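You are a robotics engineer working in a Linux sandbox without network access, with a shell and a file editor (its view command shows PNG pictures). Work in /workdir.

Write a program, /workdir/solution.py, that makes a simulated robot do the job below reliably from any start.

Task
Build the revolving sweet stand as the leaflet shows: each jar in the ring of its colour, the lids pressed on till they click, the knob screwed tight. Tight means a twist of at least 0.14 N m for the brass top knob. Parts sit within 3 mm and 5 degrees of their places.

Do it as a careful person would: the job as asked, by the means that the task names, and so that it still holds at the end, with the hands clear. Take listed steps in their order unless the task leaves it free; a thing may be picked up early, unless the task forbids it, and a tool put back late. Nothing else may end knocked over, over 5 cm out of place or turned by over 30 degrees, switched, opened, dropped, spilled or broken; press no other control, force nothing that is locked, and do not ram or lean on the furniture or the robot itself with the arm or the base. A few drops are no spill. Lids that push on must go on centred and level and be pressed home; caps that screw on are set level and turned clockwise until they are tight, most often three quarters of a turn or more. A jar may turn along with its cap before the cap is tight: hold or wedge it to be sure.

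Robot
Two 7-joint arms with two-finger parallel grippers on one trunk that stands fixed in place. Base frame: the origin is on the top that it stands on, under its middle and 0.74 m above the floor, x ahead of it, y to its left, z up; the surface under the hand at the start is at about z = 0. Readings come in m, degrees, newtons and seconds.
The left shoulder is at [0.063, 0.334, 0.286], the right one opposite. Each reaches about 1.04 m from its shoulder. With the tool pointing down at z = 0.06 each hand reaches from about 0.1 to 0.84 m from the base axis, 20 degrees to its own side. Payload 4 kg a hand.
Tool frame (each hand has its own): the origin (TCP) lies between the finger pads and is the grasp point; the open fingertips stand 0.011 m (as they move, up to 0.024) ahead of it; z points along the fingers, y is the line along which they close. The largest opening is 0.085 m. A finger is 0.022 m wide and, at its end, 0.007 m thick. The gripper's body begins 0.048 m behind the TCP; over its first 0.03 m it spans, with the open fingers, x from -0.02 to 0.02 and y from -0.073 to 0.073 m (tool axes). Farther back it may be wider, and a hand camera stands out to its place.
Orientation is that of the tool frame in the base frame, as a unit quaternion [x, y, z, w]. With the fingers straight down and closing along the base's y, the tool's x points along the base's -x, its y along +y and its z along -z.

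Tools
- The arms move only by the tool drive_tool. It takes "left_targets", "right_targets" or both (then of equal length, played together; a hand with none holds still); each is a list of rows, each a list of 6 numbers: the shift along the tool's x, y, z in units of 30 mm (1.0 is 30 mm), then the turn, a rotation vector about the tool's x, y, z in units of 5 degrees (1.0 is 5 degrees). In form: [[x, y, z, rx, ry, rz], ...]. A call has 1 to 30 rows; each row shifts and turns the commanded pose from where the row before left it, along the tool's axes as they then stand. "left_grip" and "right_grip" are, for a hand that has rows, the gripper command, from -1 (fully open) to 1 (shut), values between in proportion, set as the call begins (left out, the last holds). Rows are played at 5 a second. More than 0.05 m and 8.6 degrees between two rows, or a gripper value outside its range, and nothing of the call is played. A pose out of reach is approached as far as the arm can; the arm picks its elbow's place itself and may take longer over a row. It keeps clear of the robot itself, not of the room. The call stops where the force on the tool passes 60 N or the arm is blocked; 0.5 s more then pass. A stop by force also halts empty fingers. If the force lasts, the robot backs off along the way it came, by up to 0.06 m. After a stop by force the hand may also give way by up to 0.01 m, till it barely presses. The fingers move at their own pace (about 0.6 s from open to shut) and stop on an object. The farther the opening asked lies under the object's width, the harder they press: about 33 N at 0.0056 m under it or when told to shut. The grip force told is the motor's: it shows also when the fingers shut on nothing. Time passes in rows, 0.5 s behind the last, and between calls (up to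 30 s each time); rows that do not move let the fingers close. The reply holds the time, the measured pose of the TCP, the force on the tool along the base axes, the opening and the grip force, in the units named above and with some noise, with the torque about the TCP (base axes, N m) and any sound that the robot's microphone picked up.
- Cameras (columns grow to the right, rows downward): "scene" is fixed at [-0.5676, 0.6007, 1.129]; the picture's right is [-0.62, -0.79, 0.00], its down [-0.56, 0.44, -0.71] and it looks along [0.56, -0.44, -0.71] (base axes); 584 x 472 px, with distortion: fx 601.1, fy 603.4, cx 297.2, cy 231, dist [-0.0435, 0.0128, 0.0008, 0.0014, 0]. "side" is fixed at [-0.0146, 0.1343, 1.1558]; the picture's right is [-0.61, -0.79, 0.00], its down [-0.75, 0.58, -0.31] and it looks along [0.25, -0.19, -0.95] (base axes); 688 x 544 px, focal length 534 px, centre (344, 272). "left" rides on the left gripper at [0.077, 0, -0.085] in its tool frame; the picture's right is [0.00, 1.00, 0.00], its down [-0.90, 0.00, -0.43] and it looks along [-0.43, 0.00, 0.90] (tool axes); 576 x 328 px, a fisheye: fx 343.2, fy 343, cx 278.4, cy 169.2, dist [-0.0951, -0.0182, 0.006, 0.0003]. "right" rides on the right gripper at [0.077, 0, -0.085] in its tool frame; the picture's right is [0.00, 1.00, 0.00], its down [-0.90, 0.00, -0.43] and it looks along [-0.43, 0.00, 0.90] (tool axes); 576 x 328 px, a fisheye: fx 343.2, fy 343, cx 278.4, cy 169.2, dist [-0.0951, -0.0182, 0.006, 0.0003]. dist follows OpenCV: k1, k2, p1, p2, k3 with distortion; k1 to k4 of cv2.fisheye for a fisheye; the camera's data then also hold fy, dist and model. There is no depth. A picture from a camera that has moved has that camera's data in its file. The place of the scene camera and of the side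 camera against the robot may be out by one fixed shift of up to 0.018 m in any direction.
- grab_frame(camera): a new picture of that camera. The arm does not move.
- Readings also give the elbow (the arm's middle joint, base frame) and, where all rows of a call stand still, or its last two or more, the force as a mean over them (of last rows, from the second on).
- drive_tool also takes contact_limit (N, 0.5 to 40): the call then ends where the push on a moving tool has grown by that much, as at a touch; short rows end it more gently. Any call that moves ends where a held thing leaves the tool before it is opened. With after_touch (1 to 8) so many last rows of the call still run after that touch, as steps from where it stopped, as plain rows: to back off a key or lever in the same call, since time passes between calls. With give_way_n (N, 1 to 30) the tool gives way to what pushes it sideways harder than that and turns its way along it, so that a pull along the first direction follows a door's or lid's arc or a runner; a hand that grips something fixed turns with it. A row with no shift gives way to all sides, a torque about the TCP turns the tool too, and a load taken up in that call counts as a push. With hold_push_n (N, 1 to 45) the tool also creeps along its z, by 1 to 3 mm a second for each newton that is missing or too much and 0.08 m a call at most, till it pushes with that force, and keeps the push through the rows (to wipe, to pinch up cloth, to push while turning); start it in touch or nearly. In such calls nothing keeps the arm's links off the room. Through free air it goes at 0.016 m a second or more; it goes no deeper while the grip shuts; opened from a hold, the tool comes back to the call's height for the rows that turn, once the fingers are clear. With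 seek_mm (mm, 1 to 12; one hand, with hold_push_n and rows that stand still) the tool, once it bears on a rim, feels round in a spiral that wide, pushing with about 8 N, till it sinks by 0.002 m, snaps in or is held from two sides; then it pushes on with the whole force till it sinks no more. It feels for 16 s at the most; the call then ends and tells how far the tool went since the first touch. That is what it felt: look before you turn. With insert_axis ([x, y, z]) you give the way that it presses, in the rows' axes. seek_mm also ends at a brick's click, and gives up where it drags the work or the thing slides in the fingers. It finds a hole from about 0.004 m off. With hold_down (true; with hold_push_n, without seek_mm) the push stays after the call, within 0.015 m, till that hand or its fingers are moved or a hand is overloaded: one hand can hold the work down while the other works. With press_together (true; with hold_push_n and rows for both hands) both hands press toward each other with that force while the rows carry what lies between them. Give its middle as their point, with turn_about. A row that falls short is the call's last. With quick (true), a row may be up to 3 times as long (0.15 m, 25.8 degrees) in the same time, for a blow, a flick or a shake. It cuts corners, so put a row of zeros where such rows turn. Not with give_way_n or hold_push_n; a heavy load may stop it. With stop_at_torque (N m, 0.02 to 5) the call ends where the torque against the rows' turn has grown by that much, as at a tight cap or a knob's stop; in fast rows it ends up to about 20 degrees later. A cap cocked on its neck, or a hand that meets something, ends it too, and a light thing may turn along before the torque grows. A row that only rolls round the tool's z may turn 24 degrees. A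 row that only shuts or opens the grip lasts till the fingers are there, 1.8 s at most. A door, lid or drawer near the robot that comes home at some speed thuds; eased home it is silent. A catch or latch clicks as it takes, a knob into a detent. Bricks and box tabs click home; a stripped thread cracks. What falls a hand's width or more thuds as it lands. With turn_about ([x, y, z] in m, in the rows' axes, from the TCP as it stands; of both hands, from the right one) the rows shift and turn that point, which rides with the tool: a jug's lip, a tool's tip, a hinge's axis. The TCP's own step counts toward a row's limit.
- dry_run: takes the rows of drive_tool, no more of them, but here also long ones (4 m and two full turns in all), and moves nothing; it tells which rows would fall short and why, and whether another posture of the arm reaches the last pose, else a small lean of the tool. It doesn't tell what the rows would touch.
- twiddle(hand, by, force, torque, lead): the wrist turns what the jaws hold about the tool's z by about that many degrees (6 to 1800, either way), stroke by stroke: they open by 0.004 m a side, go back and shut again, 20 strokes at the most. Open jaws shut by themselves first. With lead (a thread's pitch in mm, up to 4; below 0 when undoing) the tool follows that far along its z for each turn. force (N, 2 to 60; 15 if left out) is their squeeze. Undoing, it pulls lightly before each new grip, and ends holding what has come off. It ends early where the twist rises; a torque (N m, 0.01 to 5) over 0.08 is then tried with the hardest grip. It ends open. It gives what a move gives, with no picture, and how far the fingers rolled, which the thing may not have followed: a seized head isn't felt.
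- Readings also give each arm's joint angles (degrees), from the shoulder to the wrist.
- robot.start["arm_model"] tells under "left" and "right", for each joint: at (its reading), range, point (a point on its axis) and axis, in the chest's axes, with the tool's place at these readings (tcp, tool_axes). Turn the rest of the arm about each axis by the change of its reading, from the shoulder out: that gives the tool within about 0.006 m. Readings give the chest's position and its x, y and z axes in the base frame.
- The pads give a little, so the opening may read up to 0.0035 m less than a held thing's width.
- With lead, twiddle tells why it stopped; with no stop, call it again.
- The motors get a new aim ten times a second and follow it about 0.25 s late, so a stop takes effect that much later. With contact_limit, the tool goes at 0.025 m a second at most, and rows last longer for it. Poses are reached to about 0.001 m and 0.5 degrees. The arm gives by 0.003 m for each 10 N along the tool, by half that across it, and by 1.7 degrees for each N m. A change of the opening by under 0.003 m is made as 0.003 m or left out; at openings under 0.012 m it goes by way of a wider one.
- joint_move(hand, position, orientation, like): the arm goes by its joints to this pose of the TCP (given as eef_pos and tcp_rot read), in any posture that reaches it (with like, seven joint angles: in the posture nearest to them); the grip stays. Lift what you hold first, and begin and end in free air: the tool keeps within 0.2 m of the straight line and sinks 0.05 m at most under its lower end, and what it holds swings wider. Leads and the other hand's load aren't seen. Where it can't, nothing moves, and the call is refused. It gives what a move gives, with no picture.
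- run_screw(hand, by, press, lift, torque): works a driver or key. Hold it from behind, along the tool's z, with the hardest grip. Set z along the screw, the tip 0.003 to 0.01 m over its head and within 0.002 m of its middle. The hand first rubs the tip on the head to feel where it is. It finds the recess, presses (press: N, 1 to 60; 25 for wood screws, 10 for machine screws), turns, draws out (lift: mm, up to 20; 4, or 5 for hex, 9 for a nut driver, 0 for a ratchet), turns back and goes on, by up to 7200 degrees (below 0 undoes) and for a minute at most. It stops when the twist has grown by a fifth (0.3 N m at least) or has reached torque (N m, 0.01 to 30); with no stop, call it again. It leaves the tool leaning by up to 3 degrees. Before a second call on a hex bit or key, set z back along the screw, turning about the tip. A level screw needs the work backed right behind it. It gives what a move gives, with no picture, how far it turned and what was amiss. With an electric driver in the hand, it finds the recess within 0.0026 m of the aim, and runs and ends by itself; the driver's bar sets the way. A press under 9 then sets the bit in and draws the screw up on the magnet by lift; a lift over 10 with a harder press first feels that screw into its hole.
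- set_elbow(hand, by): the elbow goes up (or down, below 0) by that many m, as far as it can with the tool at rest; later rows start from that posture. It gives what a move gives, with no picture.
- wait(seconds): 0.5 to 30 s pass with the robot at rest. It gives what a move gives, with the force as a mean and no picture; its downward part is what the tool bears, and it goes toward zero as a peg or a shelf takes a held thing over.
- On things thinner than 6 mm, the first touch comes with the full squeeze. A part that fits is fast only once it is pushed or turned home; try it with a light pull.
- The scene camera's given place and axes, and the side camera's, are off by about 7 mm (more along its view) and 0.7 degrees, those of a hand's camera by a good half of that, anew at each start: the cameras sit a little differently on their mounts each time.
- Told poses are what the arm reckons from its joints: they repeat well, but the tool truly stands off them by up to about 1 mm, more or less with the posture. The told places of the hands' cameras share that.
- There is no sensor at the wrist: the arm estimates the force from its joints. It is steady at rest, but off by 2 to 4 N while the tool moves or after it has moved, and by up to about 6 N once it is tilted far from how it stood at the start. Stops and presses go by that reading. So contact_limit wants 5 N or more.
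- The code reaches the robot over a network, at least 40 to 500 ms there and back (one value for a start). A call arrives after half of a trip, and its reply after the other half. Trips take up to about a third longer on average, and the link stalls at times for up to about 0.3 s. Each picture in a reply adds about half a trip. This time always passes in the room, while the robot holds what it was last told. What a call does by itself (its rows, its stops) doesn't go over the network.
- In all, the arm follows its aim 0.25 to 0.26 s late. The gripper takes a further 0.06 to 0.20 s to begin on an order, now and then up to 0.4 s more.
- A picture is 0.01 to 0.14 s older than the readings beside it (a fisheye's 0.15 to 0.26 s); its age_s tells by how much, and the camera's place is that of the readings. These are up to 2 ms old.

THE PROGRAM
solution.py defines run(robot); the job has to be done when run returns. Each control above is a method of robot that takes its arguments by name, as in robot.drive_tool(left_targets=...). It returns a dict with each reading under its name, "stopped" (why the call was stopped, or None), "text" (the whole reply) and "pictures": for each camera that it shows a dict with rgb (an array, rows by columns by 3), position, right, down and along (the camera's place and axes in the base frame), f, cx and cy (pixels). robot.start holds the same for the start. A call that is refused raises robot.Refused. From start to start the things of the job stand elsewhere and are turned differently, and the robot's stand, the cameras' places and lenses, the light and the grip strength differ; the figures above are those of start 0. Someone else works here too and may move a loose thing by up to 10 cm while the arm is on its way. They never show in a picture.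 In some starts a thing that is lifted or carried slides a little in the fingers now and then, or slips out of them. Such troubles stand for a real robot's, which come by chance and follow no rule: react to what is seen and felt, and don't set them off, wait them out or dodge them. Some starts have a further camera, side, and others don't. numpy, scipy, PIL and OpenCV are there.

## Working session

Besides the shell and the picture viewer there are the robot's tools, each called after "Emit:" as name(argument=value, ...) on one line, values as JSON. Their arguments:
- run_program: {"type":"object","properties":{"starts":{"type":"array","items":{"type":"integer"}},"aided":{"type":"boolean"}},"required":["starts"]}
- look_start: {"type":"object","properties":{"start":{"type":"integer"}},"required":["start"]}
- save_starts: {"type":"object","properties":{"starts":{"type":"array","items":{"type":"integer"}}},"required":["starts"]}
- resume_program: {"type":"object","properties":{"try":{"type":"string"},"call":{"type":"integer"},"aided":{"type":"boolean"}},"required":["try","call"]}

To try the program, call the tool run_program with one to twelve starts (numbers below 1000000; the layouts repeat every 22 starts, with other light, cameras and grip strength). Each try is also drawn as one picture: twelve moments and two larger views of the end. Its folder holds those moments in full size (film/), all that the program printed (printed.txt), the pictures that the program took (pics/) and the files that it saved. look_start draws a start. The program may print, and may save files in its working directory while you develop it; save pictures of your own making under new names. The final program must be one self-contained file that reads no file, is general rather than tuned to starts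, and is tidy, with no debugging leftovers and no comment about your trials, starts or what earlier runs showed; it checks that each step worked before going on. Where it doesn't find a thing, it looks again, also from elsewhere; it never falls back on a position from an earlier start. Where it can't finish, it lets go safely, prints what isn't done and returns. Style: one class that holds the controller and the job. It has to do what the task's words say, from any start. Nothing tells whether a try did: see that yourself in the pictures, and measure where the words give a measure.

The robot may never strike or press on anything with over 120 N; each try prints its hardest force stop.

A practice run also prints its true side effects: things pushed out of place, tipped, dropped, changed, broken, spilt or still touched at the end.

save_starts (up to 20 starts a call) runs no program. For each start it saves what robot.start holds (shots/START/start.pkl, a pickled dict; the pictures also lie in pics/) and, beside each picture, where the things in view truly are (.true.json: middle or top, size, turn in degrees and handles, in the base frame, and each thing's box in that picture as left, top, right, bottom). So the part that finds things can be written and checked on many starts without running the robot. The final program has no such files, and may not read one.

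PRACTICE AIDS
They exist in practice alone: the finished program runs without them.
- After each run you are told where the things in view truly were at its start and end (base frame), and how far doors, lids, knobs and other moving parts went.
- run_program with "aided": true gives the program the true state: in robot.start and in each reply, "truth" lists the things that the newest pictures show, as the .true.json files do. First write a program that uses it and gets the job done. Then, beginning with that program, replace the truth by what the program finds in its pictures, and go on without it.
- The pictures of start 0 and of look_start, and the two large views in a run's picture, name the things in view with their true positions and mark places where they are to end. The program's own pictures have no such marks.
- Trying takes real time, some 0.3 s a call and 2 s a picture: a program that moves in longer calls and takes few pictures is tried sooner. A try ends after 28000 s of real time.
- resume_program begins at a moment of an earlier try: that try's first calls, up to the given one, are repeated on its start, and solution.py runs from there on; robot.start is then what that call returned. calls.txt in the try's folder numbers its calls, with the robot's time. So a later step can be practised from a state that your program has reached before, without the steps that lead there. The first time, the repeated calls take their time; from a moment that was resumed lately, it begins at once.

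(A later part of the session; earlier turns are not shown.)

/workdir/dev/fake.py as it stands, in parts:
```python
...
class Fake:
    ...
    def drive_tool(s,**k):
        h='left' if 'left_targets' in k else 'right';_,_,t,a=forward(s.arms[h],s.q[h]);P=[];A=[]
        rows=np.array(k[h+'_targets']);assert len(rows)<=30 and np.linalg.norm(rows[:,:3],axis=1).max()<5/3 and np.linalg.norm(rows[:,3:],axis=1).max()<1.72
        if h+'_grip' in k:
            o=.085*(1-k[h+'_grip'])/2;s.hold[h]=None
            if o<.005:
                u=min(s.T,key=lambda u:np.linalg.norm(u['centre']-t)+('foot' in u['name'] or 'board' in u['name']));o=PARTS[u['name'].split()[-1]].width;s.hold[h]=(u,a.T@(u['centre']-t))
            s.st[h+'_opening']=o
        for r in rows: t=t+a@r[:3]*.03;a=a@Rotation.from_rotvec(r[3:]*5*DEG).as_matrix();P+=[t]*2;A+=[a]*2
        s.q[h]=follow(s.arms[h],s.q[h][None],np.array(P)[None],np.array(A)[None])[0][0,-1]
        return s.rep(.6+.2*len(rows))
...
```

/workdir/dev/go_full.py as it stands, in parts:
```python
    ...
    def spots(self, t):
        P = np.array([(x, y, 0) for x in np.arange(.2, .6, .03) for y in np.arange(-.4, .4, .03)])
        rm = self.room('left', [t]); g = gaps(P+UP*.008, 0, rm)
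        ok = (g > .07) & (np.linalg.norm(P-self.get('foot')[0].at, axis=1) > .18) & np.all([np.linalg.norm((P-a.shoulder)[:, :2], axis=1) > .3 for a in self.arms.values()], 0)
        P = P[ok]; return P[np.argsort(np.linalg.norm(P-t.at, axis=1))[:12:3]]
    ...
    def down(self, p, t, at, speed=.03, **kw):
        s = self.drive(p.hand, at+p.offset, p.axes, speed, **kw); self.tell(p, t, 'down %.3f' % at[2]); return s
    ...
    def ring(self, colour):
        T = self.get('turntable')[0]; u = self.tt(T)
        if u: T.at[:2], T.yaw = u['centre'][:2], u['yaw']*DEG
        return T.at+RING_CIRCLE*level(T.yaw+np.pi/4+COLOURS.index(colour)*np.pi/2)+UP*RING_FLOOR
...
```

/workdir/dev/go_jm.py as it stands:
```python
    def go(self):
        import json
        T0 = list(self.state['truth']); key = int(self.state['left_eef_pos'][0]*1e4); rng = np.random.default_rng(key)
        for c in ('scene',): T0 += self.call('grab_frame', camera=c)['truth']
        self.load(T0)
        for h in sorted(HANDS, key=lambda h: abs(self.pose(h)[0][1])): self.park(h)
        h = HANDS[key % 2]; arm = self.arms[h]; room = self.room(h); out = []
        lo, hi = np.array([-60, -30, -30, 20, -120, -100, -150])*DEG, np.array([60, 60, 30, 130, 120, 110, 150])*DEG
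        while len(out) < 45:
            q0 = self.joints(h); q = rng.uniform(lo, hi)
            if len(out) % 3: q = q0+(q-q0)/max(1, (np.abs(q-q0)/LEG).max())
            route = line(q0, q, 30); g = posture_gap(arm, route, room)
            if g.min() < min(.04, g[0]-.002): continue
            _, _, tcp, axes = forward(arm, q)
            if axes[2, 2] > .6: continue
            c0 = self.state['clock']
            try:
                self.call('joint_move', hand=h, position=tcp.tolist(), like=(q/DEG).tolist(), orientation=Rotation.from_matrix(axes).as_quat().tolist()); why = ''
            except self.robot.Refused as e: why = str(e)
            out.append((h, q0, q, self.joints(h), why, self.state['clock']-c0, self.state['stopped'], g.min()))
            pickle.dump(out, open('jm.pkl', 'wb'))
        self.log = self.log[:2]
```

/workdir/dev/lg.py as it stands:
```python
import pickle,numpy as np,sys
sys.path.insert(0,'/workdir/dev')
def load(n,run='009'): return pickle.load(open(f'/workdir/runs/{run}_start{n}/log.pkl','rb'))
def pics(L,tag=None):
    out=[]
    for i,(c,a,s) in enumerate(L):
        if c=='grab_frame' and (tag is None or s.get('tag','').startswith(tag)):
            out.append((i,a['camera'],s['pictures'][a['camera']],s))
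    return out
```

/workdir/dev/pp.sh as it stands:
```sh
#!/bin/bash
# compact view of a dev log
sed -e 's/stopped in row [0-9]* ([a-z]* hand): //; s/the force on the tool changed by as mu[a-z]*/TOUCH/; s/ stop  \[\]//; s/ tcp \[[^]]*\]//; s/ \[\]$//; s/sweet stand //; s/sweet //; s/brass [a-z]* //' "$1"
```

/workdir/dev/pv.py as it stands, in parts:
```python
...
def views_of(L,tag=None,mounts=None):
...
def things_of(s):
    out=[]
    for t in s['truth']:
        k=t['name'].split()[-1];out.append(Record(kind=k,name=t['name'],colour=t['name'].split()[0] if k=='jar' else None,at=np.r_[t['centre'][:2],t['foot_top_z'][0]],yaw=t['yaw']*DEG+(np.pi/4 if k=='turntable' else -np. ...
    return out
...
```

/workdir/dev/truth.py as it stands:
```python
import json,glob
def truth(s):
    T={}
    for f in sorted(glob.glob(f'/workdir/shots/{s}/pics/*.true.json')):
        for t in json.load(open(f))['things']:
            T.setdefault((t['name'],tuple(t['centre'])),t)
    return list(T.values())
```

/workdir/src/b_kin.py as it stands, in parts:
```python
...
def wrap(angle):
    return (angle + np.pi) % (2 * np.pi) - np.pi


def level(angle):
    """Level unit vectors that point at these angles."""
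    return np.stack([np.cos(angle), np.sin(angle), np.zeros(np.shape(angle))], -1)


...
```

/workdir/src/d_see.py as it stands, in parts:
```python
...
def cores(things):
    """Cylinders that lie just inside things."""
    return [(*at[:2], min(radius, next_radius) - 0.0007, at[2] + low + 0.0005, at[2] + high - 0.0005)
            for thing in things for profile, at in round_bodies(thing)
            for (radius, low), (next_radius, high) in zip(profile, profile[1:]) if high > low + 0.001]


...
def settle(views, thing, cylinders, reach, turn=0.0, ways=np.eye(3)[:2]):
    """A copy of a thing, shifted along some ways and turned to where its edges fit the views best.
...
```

```bash
cd /workdir
python3 - <<'E'
import sys;sys.path.insert(0,'dev')
from lg import *
import collections
for n in (1,2,4,5,6,7,8,11,12,14,21):
  L=load(n);tag=''
  for i,(c,a,s) in enumerate(L):
    if c=='grab_frame': tag=s.get('tag','').split()[-1]
    if a.get('seek_mm'):
        h='left' if 'left_targets' in a else 'right';d=(np.subtract(s[h+'_eef_pos'],L[i-1][2][h+'_eef_pos'])*1e3).round(1)
        print(n,tag,d,'%.1fs'%s['sim'],[l[:150] for l in s['text'].split('\n') if not l.startswith(('left','right','chest','clock','stops so'))])
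E
for n in 1 2 4 5 6 8 11 12 14 21; do dev/pp.sh runs/009_start$n/printed.txt | grep -E "down.*TOUCH" | awk '{printf "%s>%s ", $3, $5}'; echo; done
```

```text
1 sign [ -0.8  -1.3 -79.6] 8.8s ['the right tool went since the first touch: [-0.0013, -0.0013, -0.0796]']
2 washer [ -1.8   0.8 -79.7] 11.1s ['the right tool went since the first touch: [-0.002, 0.0008, -0.0797]']
2 turntable [  0.6   0.  -79.8] 13.0s []
5 turntable [  0.3   0.2 -79.5] 12.7s []
5 turntable [ -0.3   0.1 -78.8] 12.7s []
6 washer [ -0.9   1.3 -80.2] 8.5s ['the right tool went since the first touch: [-0.0009, 0.0012, -0.0789]']
6 turntable [  0.5   0.1 -79.9] 12.7s []
6 turntable [ -0.1  -0.6 -53. ] 10.7s ['the right tool went since the first touch: [-0.0003, -0.0006, -0.0082]', 'stopped in row 3 (right hand): it sank and bears again, or is held from two sides; the commanded pose is now the measured one']
7 washer [  0.5   0.9 -80.2] 12.6s []
7 washer [  0.5   0.3 -66.2] 14.4s ['the left tool went since the first touch: [0.0006, -0.0001, 0.0002]', 'stopped in row 3 (left hand): it sank and bears again, or is held from two sides; the commanded pose is now the measured one']
8 washer [  1.2  -1.1 -80. ] 9.8s ['the left tool went since the first touch: [0.001, -0.001, -0.0802]']
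8 sign [ -1.4   2.2 -80.8] 9.2s ['the left tool went since the first touch: [-0.0013, 0.0021, -0.0802]']
8 knob [ 2.3  1.2 -4.6] 7.4s ['the left tool went since the first touch: [0.0016, 0.0014, -0.0046]', 'stopped in row 3 (left hand): it sank and bears again, or is held from two sides; the commanded pose is now the measured one']
8 jar [  2.2  -5.9 -11.8] 18.2s ['the left tool went since the first touch: [0.002, -0.0056, -0.001]']
8 lid [-1.7 -5.1 -8.6] 17.6s ['the right tool went since the first touch: [-0.0029, -0.0053, -0.0033]']
8 lid [ 3.9 -5.3 -7.7] 17.8s ['the right tool went since the first touch: [0.0032, -0.0051, -0.0016]']
11 washer [ -0.4  -1.  -80.2] 9.6s ['the left tool went since the first touch: [-0.0007, -0.0008, -0.0801]']
12 washer [  0.7  -1.9 -80.1] 11.0s ['the right tool went since the first touch: [0.0004, -0.002, -0.08]']
12 turntable [ -1.8   0.5 -80.5] 8.5s ['the right tool went since the first touch: [-0.001, -0.0001, -0.0806]']
12 sign [  0.5  -1.8 -80.2] 9.0s ['the left tool went since the first touch: [0.0009, -0.0017, -0.0791]']
12 knob [-0.7  2.3 -6.2] 12.6s ['the left tool went since the first touch: [-0.0008, 0.0023, -0.0063]', 'stopped in row 3 (left hand): it sank and bears again, or is held from two sides; the commanded pose is now the measured one']
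12 jar [  3.2   4.5 -12.6] 5.8s ['the left tool went since the first touch: [0.0026, 0.004, -0.0122]', 'stopped in row 3 (left hand): it sank and bears again, or is held from two sides; the commanded pose is now the measured one']
12 jar [-5.4  2.7 -1.3] 17.4s ['the right tool went since the first touch: [-0.0052, 0.0023, -0.0005]']
12 jar [  1.9   5.5 -10.2] 14.2s ['the right tool went since the first touch: [0.0024, 0.0054, -0.0099]', 'stopped in row 3 (right hand): it sank and bears again, or is held from two sides; the commanded pose is now the measured one']
12 lid [ 4.2 -2.5 -8.1] 17.8s ['the left tool went since the first touch: [0.0046, -0.0024, -0.001]']
12 lid [ 2.6 -2.  -7.9] 6.1s ['the right tool went since the first touch: [0.002, -0.0021, -0.0068]', 'stopped in row 3 (right hand): it sank and bears again, or is held from two sides; the commanded pose is now the measured one']
12 lid [ 4.9 -2.3 -8.1] 18.1s ['the left tool went since the first touch: [0.0048, -0.0019, -0.0003]']
12 lid [ 5.3  0.1 -8.9] 17.6s ['the right tool went since the first touch: [0.0054, 0.0006, -0.0022]']
14 washer [ -0.1   0.  -79.5] 12.6s []
14 turntable [  0.4   0.4 -79.5] 12.6s []
14 turntable [ -1.9   2.4 -76.3] 6.8s ['stopped in row 3 (left hand): the force on the tool passed its limit at 60 N (the readings are from after the stop); the commanded pose is now the mea']
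14 turntable [ -1.3   0.4 -24.4] 7.1s ['the left tool went since the first touch: [-0.0014, 0.0003, -0.0071]', 'stopped in row 3 (left hand): it sank and bears again, or is held from two sides; the commanded pose is now the measured one']
14 sign [ -1.1  -1.5 -80.8] 8.4s ['the right tool went since the first touch: [-0.0013, -0.0017, -0.0808]']
0.027>0.0360 0.031>0.0333 0.155>0.1691 0.081>0.0846 0.165>0.1775 0.036>0.0391 0.036>0.0388 0.036>0.0391 0.110>0.1145 0.110>0.1142 0.110>0.1143 
0.155>0.1703 0.027>0.0354 0.155>0.1637 0.031>0.0343 0.081>0.0844 0.165>0.1773 0.036>0.0386 0.036>0.0389 0.036>0.0391 0.110>0.1136 0.110>0.1147 -0.004>-0.0001 -0.004>-0.0002 -0.004>-0.0004 -0.004>0.0001 
0.027>0.0355 0.031>0.0338 0.081>0.0848 -0.004>-0.0001 0.165>0.1774 0.036>0.0390 0.036>0.0392 0.110>0.1153 0.110>0.1147 0.110>0.1141 
0.027>0.0351 0.155>0.1678 0.155>0.1283 0.031>0.0346 0.081>0.0851 0.165>0.1775 0.036>0.0390 
0.155>0.1691 0.027>0.0353 0.155>0.1581 0.155>0.0796 0.081>0.0878 0.165>0.1779 0.036>0.0393 0.036>0.0396 0.036>0.0386 
0.155>0.1691 0.027>0.0355 0.031>0.0341 0.155>0.1693 0.081>0.0837 0.165>0.1815 0.036>0.0497 0.036>0.0395 0.036>0.0382 0.110>0.1193 0.110>0.1193 0.110>0.1140 0.110>0.1143 
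0.155>0.1702 0.027>0.0359 0.031>0.0342 0.081>0.0842 0.165>0.1768 0.036>0.0386 0.036>0.0392 0.110>0.1144 0.110>0.1145 0.110>0.1142 0.110>0.1143 
0.155>0.1703 0.027>0.0376 0.155>0.1682 0.155>0.1698 0.081>0.0842 0.165>0.1821 0.036>0.0392 0.036>0.0505 0.036>0.0601 0.036>0.0592 0.036>0.0601 0.036>0.0502 0.110>0.1209 0.110>0.1207 0.132>0.1421 0.110>0.1200 
0.155>0.1553 0.027>0.0358 0.155>0.1679 0.155>0.1104 0.155>0.0445 0.155>0.1700 0.081>0.0848 -0.004>0.0040 0.165>0.1779 0.036>0.0384 0.036>0.0389 0.036>0.0385 -0.004>-0.0002 0.110>0.1144 0.110>0.1143 0.110>0.1136 
0.027>0.0354 0.031>0.0335 0.081>0.0846 0.165>0.1777 0.036>0.0396 0.036>0.0392 0.110>0.1141 0.110>0.1137 
```

```bash
cd /workdir/dev; python3 - <<'E'
from truth import truth
import numpy as np
for s in range(22):
    T=truth(s);w=[t for t in T if 'washer' in t['name']][0];y=np.radians(w['yaw']+90);d=np.array([np.cos(y),np.sin(y)]);c=np.array(w['centre'][:2])+.075*d
    b=[t for t in T if 'board' in t['name']]
    o=''
    if b: o+=' boarderr %.3f'%np.linalg.norm(b[0]['centre'][:2]-c)
    for t in T:
        if any(k in t['name'] for k in('washer','board','leaflet')): continue
        r=np.array(t['centre'][:2])-c;u,v=r@d,r@[-d[1],d[0]];g=np.hypot(max(abs(u)-.105,0),max(abs(v)-.033,0))-t['size'][0]/2
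        if g<.015: o+=' | %s u %.3f v %.3f z %s tilt %d gap %.3f'%(t['name'].split()[-1],u,v,t['foot_top_z'],t['tilt'],g)
    f=[t for t in T if 'foot' in t['name']][0]
    P=[t for t in T if not any(k in t['name'] for k in('board','leaflet'))]
    m=min((np.linalg.norm(np.subtract(a['centre'],b['centre'])[:2])-a['size'][0]/2-b['size'][0]/2,a['name'].split()[-1],b['name'].split()[-1]) for i,a in enumerate(P) for b in P[:i])
    print(s,'min gap %.3f %s %s'%m,o)
E
```

```text
0 min gap 0.034 turntable foot 
1 min gap 0.037 lid jar  boarderr 0.001
2 min gap 0.043 jar jar 
3 min gap 0.050 sign turntable 
4 min gap 0.045 turntable foot 
5 min gap 0.040 lid jar  boarderr 0.000
6 min gap 0.037 turntable foot  | sign u 0.095 v 0.031 z [0.01, 0.095] tilt 0 gap -0.026
7 min gap 0.030 lid lid 
8 min gap 0.059 lid jar 
9 min gap 0.028 lid jar 
10 min gap 0.027 lid foot  boarderr 0.000
11 min gap 0.037 sign washer  boarderr 0.001 | sign u 0.003 v -0.009 z [0.01, 0.095] tilt 0 gap -0.026
12 min gap 0.038 turntable foot  boarderr 0.000 | knob u 0.083 v 0.010 z [0.01, 0.032] tilt 0 gap -0.014
13 min gap 0.040 jar foot  boarderr 0.001
14 min gap 0.036 lid lid  | knob u -0.020 v 0.048 z [0.0, 0.031] tilt 24 gap 0.001
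15 min gap 0.022 lid foot 
16 min gap 0.040 knob turntable  boarderr 0.001
17 min gap 0.042 turntable washer 
18 min gap 0.023 knob turntable 
19 min gap 0.048 lid jar  boarderr 0.000
20 min gap 0.045 jar jar  boarderr 0.000
21 min gap 0.040 jar jar  boarderr 0.000 | knob u 0.100 v 0.025 z [0.01, 0.032] tilt 0 gap -0.014
```

```bash
cd /workdir/dev; cat > yw.py <<'E'
from pv import *
import collections
R=collections.defaultdict(list);rng=np.random.default_rng(0);P0=list(PROFILES['turntable'])
H=dict(washer=.002,turntable=.025,sign=.0425,knob=.011,jar=.041,lid=.014,foot=.091)
for n in map(int,sys.argv[1:]):
    L=load(n);M=pickle.load(open(f'cal{n}.pkl','rb'));last=None
    for v in views_of(L,None,M):
        if not v.tag.startswith(('hover','after')): continue
        T=[t for t in things_of(v.s) if t.kind in H]
        for t in T: t.at=t.centre-UP*H[t.kind]
        u=[t for t in T if t.kind=='turntable' and abs(t.at[2]-.034)<.003]
        if not u: continue
        u=u[0];k=v.tag.split()[-1];on=[t for t in T if t.kind in('jar','lid') and np.linalg.norm((t.at-u.at)[:2])<.07 and t.at[2]<(.045 if t.kind=='jar' else .118) and t.at[2]>.03]
        sets={'one':[v]}
        if v.tag.startswith('hover') and last is not None and abs(wrap(last[1]-u.yaw))<.02: sets['two']=[last[0],v]
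        if v.tag.startswith('after'): last=(v,u.yaw)
        if k not in('jar','lid'): continue
        g=Record(**vars(u));g.at=u.at+np.r_[rng.normal(size=2)*.0007,0];g.yaw+=rng.uniform(-8,8)*DEG
        for mode in('plain','extra'):
            ex=[(tuple((r,z+t.at[2]-.034) for r,z in p),RING_CIRCLE,np.round(wrap(np.arctan2(*(t.at-u.at)[1::-1])-u.yaw)/(np.pi/2))*np.pi/2) for t in on for p,_,_ in PROFILES[t.kind]] if mode=='extra' else []
            PROFILES['turntable']=P0+ex
            C=cores([o for o in T if o is not u and not(ex and any(o is t for t in on))])
            for nm,vs in sets.items():
              for reach in(0,.002):
                f=settle(vs,g,C,reach,14*DEG);rings=lambda t:t.at+RING_CIRCLE*level(t.yaw+np.arange(4)*np.pi/2)
                R[k,v.tag[:5],nm,mode,reach].append((np.linalg.norm(rings(f)-rings(u),axis=1).max()*1e3,f.fit,f.share))
        PROFILES['turntable']=P0
for k,a in sorted(R.items()):
    a=np.array(a);print(*k,len(a),'err',np.percentile(a[:,0],[50,90,100]),'fit',np.percentile(a[:,1],[0,10,50]),'share',np.percentile(a[:,2],[0,10,50]),'bad:',a[a[:,0]>2.8][:4,1:].round(2).tolist())
E
OMP_NUM_THREADS=1 python3 yw.py 0 1 2 4 5 6 8 11 12 14 21
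```

```text
jar after one extra 0 40 err [1.32 2.64 3.96] fit [0.25 0.32 0.49] share [0.45 0.7  0.83] bad: [[0.25, 0.85], [0.37, 0.81], [0.7, 0.76]]
jar after one extra 0.002 40 err [1.22 1.91 2.41] fit [0.33 0.45 0.56] share [0.45 0.7  0.83] bad: []
jar after one plain 0 40 err [1.35 2.62 3.81] fit [0.29 0.41 0.57] share [0.36 0.41 0.7 ] bad: [[0.31, 0.6], [0.42, 0.69], [0.45, 0.66], [0.73, 0.66]]
jar after one plain 0.002 40 err [1.19 2.1  2.8 ] fit [0.39 0.54 0.74] share [0.36 0.41 0.7 ] bad: []
jar hover one extra 0 40 err [1.43 3.31 6.09] fit [0.23 0.31 0.5 ] share [0.07 0.5  0.61] bad: [[0.31, 0.5], [0.31, 0.52], [0.38, 0.74], [0.43, 0.73]]
jar hover one extra 0.002 40 err [1.23 2.31 3.52] fit [0.29 0.45 0.69] share [0.07 0.5  0.61] bad: [[0.29, 0.65], [0.41, 0.54]]
jar hover one plain 0 40 err [1.48 3.48 7.27] fit [0.25 0.38 0.58] share [0.06 0.42 0.59] bad: [[0.34, 0.71], [0.36, 0.53], [0.47, 0.24], [0.38, 0.74]]
jar hover one plain 0.002 40 err [1.21 2.09 7.33] fit [0.3  0.59 0.77] share [0.06 0.42 0.59] bad: [[0.62, 0.24], [0.53, 0.28]]
jar hover two extra 0 40 err [1.36 2.36 3.75] fit [0.27 0.34 0.5 ] share [0.51 0.6  0.81] bad: [[0.36, 0.74], [0.38, 0.89]]
jar hover two extra 0.002 40 err [0.94 1.55 2.09] fit [0.32 0.46 0.6 ] share [0.51 0.6  0.81] bad: []
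jar hover two plain 0 40 err [1.33 2.46 3.72] fit [0.28 0.4  0.6 ] share [0.5  0.58 0.71] bad: [[0.36, 0.74], [0.43, 0.79], [0.31, 0.69]]
jar hover two plain 0.002 40 err [1.02 1.65 2.09] fit [0.34 0.58 0.71] share [0.5  0.58 0.71] bad: []
lid after one extra 0 40 err [1.43 2.92 3.8 ] fit [0.   0.31 0.42] share [0.   0.16 0.7 ] bad: [[0.38, 0.69], [0.0, 0.0], [0.37, 0.73], [0.29, 0.26]]
lid after one extra 0.002 40 err [1.45 2.34 3.8 ] fit [0.   0.43 0.54] share [0.   0.16 0.7 ] bad: [[0.0, 0.0], [0.51, 0.27]]
lid after one plain 0 40 err [ 1.71  3.92 10.23] fit [0.   0.32 0.53] share [0.   0.06 0.41] bad: [[0.52, 0.07], [0.0, 0.0], [0.68, 0.07], [0.2, 0.2]]
lid after one plain 0.002 40 err [1.21 3.61 9.42] fit [0.   0.53 0.7 ] share [0.   0.06 0.41] bad: [[0.57, 0.08], [1.03, 0.07], [0.0, 0.0], [0.95, 0.07]]
lid hover one extra 0 40 err [ 1.58  3.59 11.09] fit [0.   0.2  0.42] share [0.   0.04 0.52] bad: [[0.0, 0.0], [0.0, 0.0], [0.0, 0.0], [0.26, 0.64]]
lid hover one extra 0.002 40 err [ 1.5   3.49 11.35] fit [0.   0.29 0.53] share [0.   0.04 0.52] bad: [[0.48, 0.21], [0.0, 0.0], [0.0, 0.0], [0.0, 0.0]]
lid hover one plain 0 40 err [ 2.    8.   12.62] fit [0.   0.16 0.57] share [0.   0.02 0.39] bad: [[0.57, 0.03], [0.36, 0.51], [0.8, 0.02], [0.0, 0.0]]
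lid hover one plain 0.002 40 err [ 1.63  8.   13.17] fit [0.   0.23 0.73] share [0.   0.02 0.39] bad: [[0.63, 0.08], [0.94, 0.03], [0.61, 0.51], [0.89, 0.02]]
lid hover two extra 0 40 err [1.48 2.76 6.79] fit [0.   0.3  0.43] share [0.   0.28 0.69] bad: [[0.39, 0.28], [0.0, 0.0], [0.3, 0.82], [0.27, 0.75]]
lid hover two extra 0.002 40 err [0.99 1.67 6.79] fit [0.   0.43 0.52] share [0.   0.28 0.69] bad: [[0.0, 0.0]]
lid hover two plain 0 40 err [1.35 2.89 6.79] fit [0.   0.38 0.57] share [0.   0.31 0.53] bad: [[0.41, 0.12], [0.0, 0.0], [0.5, 0.56], [0.39, 0.61]]
lid hover two plain 0.002 40 err [1.05 1.64 6.79] fit [0.   0.52 0.68] share [0.   0.31 0.53] bad: [[0.5, 0.51], [0.0, 0.0]]
```

```bash
cd /workdir/dev; cat > yw2.py <<'E'
from pv import *
import collections
R=collections.defaultdict(list);rng=np.random.default_rng(0)
H=dict(washer=.002,turntable=.025,sign=.0425,knob=.011,jar=.041,lid=.014,foot=.091)
PROFILES['mouth']=[(((0.0222,0.0815),),0,0)];PROFILES['mouth2']=[(((0.0222,0.0815),(0.0200,0.0815)),0,0)];PROFILES['jarall']=PROFILES['jar']
for n in map(int,sys.argv[1:]):
    L=load(n);M=pickle.load(open(f'cal{n}.pkl','rb'));last=None
    for v in views_of(L,None,M):
        if not v.tag.startswith(('hover','after')): continue
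        T=[t for t in things_of(v.s) if t.kind in H]
        for t in T: t.at=t.centre-UP*H[t.kind]
        u=[t for t in T if t.kind=='turntable' and abs(t.at[2]-.034)<.003]
        if v.tag.startswith('after'):
            last=v
            t=min([t for t in T if t.name==v.tag[6:]],key=lambda t:np.linalg.norm(t.centre-v.tcp),default=None)
            if t and t.at[2]>.02:
                g=Record(**vars(t));g.at=t.at+np.r_[rng.normal(size=2)*.001,0];f=settle([v],g,cores([o for o in T if o is not t]),.003)
                R['after',t.kind].append((np.linalg.norm(f.at-t.at)*1e3,f.fit,f.share))
            continue
        J=[t for t in T if t.kind=='jar' and .03<t.at[2]<.045]
        if not u or not v.tag.endswith('lid') or v.tcp[2]<.15 or not J: continue
        j=min(J,key=lambda t:np.linalg.norm(t.centre-v.tcp));u=u[0]
        if np.linalg.norm((j.at-v.tcp)[:2])>.03: continue
        R['ring',''].append((np.linalg.norm(u.at+RING_CIRCLE*level(u.yaw+np.arange(4)*np.pi/2)+.005*UP-j.at,axis=1).min()*1e3,0,0))
        for k in('jar','jarall','mouth','mouth2'):
            g=Record(**vars(j));g.kind=k;g.at=j.at+np.r_[rng.normal(size=2)*.001,0]
            for nm,vs in(('after',[last]),('hover',[v]),('two',[last,v])):
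                f=settle(vs,g,cores([o for o in T if o is not j]),.003);R[k,nm].append((np.linalg.norm(f.at-j.at)*1e3,f.fit,f.share))
for k,a in sorted(R.items()):
    a=np.array(a);b=a[a[:,2]>.4];print(*k,len(a),'err',np.percentile(a[:,0],[50,90,100]),'seen',len(b),*([np.percentile(b[:,0],[50,90,100]),'fit',np.percentile(b[:,1],[0,10,50])] if len(b) else []))
E
OMP_NUM_THREADS=1 python3 yw2.py 0 1 2 4 5 6 8 11 12 14 21
python3 - <<'E'
import sys;sys.path.insert(0,'/workdir/dev')
from lg import *;from mont import mont
import cv2
o=[]
for n in (0,4,14):
    P=pics(load(n));a=[p for p in P if p[3].get('tag','').startswith(('hover sweet jar lid','after sweet jar lid'))]
    o+=[np.hstack([p[2]['rgb'] for p in a[:3]])]
cv2.imwrite('/workdir/v/lidviews.png',np.vstack(o)[...,::-1])
E
```

```text
after jar 40 err [2.87 4.67 6.21] seen 40 [2.87 4.67 6.21] fit [0.34 0.37 0.49]
after knob 11 err [0.76 3.08 3.63] seen 11 [0.76 3.08 3.63] fit [0.54 0.55 0.56]
after lid 36 err [0.66 1.03 2.1 ] seen 33 [0.65 0.98 1.31] fit [0.55 0.59 0.68]
after sign 11 err [0.73 1.08 1.1 ] seen 11 [0.73 1.08 1.1 ] fit [0.66 0.69 0.76]
after turntable 11 err [0.91 1.75 2.76] seen 0
after washer 11 err [1.03 1.49 1.63] seen 1 [1.07 1.07 1.07] fit [0.9 0.9 0.9]
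jar after 33 err [1.84 4.71 5.79] seen 19 [1.73 2.46 5.49] fit [0.46 0.51 0.59]
jar hover 33 err [1.51 4.22 5.63] seen 24 [1.43 4.08 5.6 ] fit [0.38 0.47 0.62]
jar two 33 err [0.89 3.75 5.19] seen 31 [0.89 2.67 4.61] fit [0.37 0.45 0.57]
jarall after 33 err [1.37 3.28 5.31] seen 26 [1.38 3.23 5.31] fit [0.31 0.33 0.41]
jarall hover 33 err [1.28 4.17 4.77] seen 26 [1.25 4.25 4.77] fit [0.27 0.35 0.41]
jarall two 33 err [0.93 2.22 3.76] seen 31 [0.93 2.25 3.76] fit [0.3  0.33 0.38]
mouth after 33 err [2.39 4.58 5.91] seen 23 [2.73 4.58 5.91] fit [0.18 0.23 0.31]
mouth hover 33 err [2.43 3.96 4.99] seen 23 [2.43 3.95 4.42] fit [0.2  0.26 0.35]
mouth two 33 err [2.07 3.51 5.11] seen 30 [2.14 3.25 5.11] fit [0.19 0.22 0.31]
mouth2 after 33 err [1.9  4.43 5.33] seen 22 [2.65 4.63 5.33] fit [0.15 0.18 0.25]
mouth2 hover 33 err [2.1  4.06 6.32] seen 23 [2.3  3.97 6.32] fit [0.17 0.19 0.28]
mouth2 two 33 err [1.88 3.   5.99] seen 29 [1.47 3.04 5.99] fit [0.14 0.18 0.23]
ring  33 err [1.03 1.52 1.95] seen 0
```

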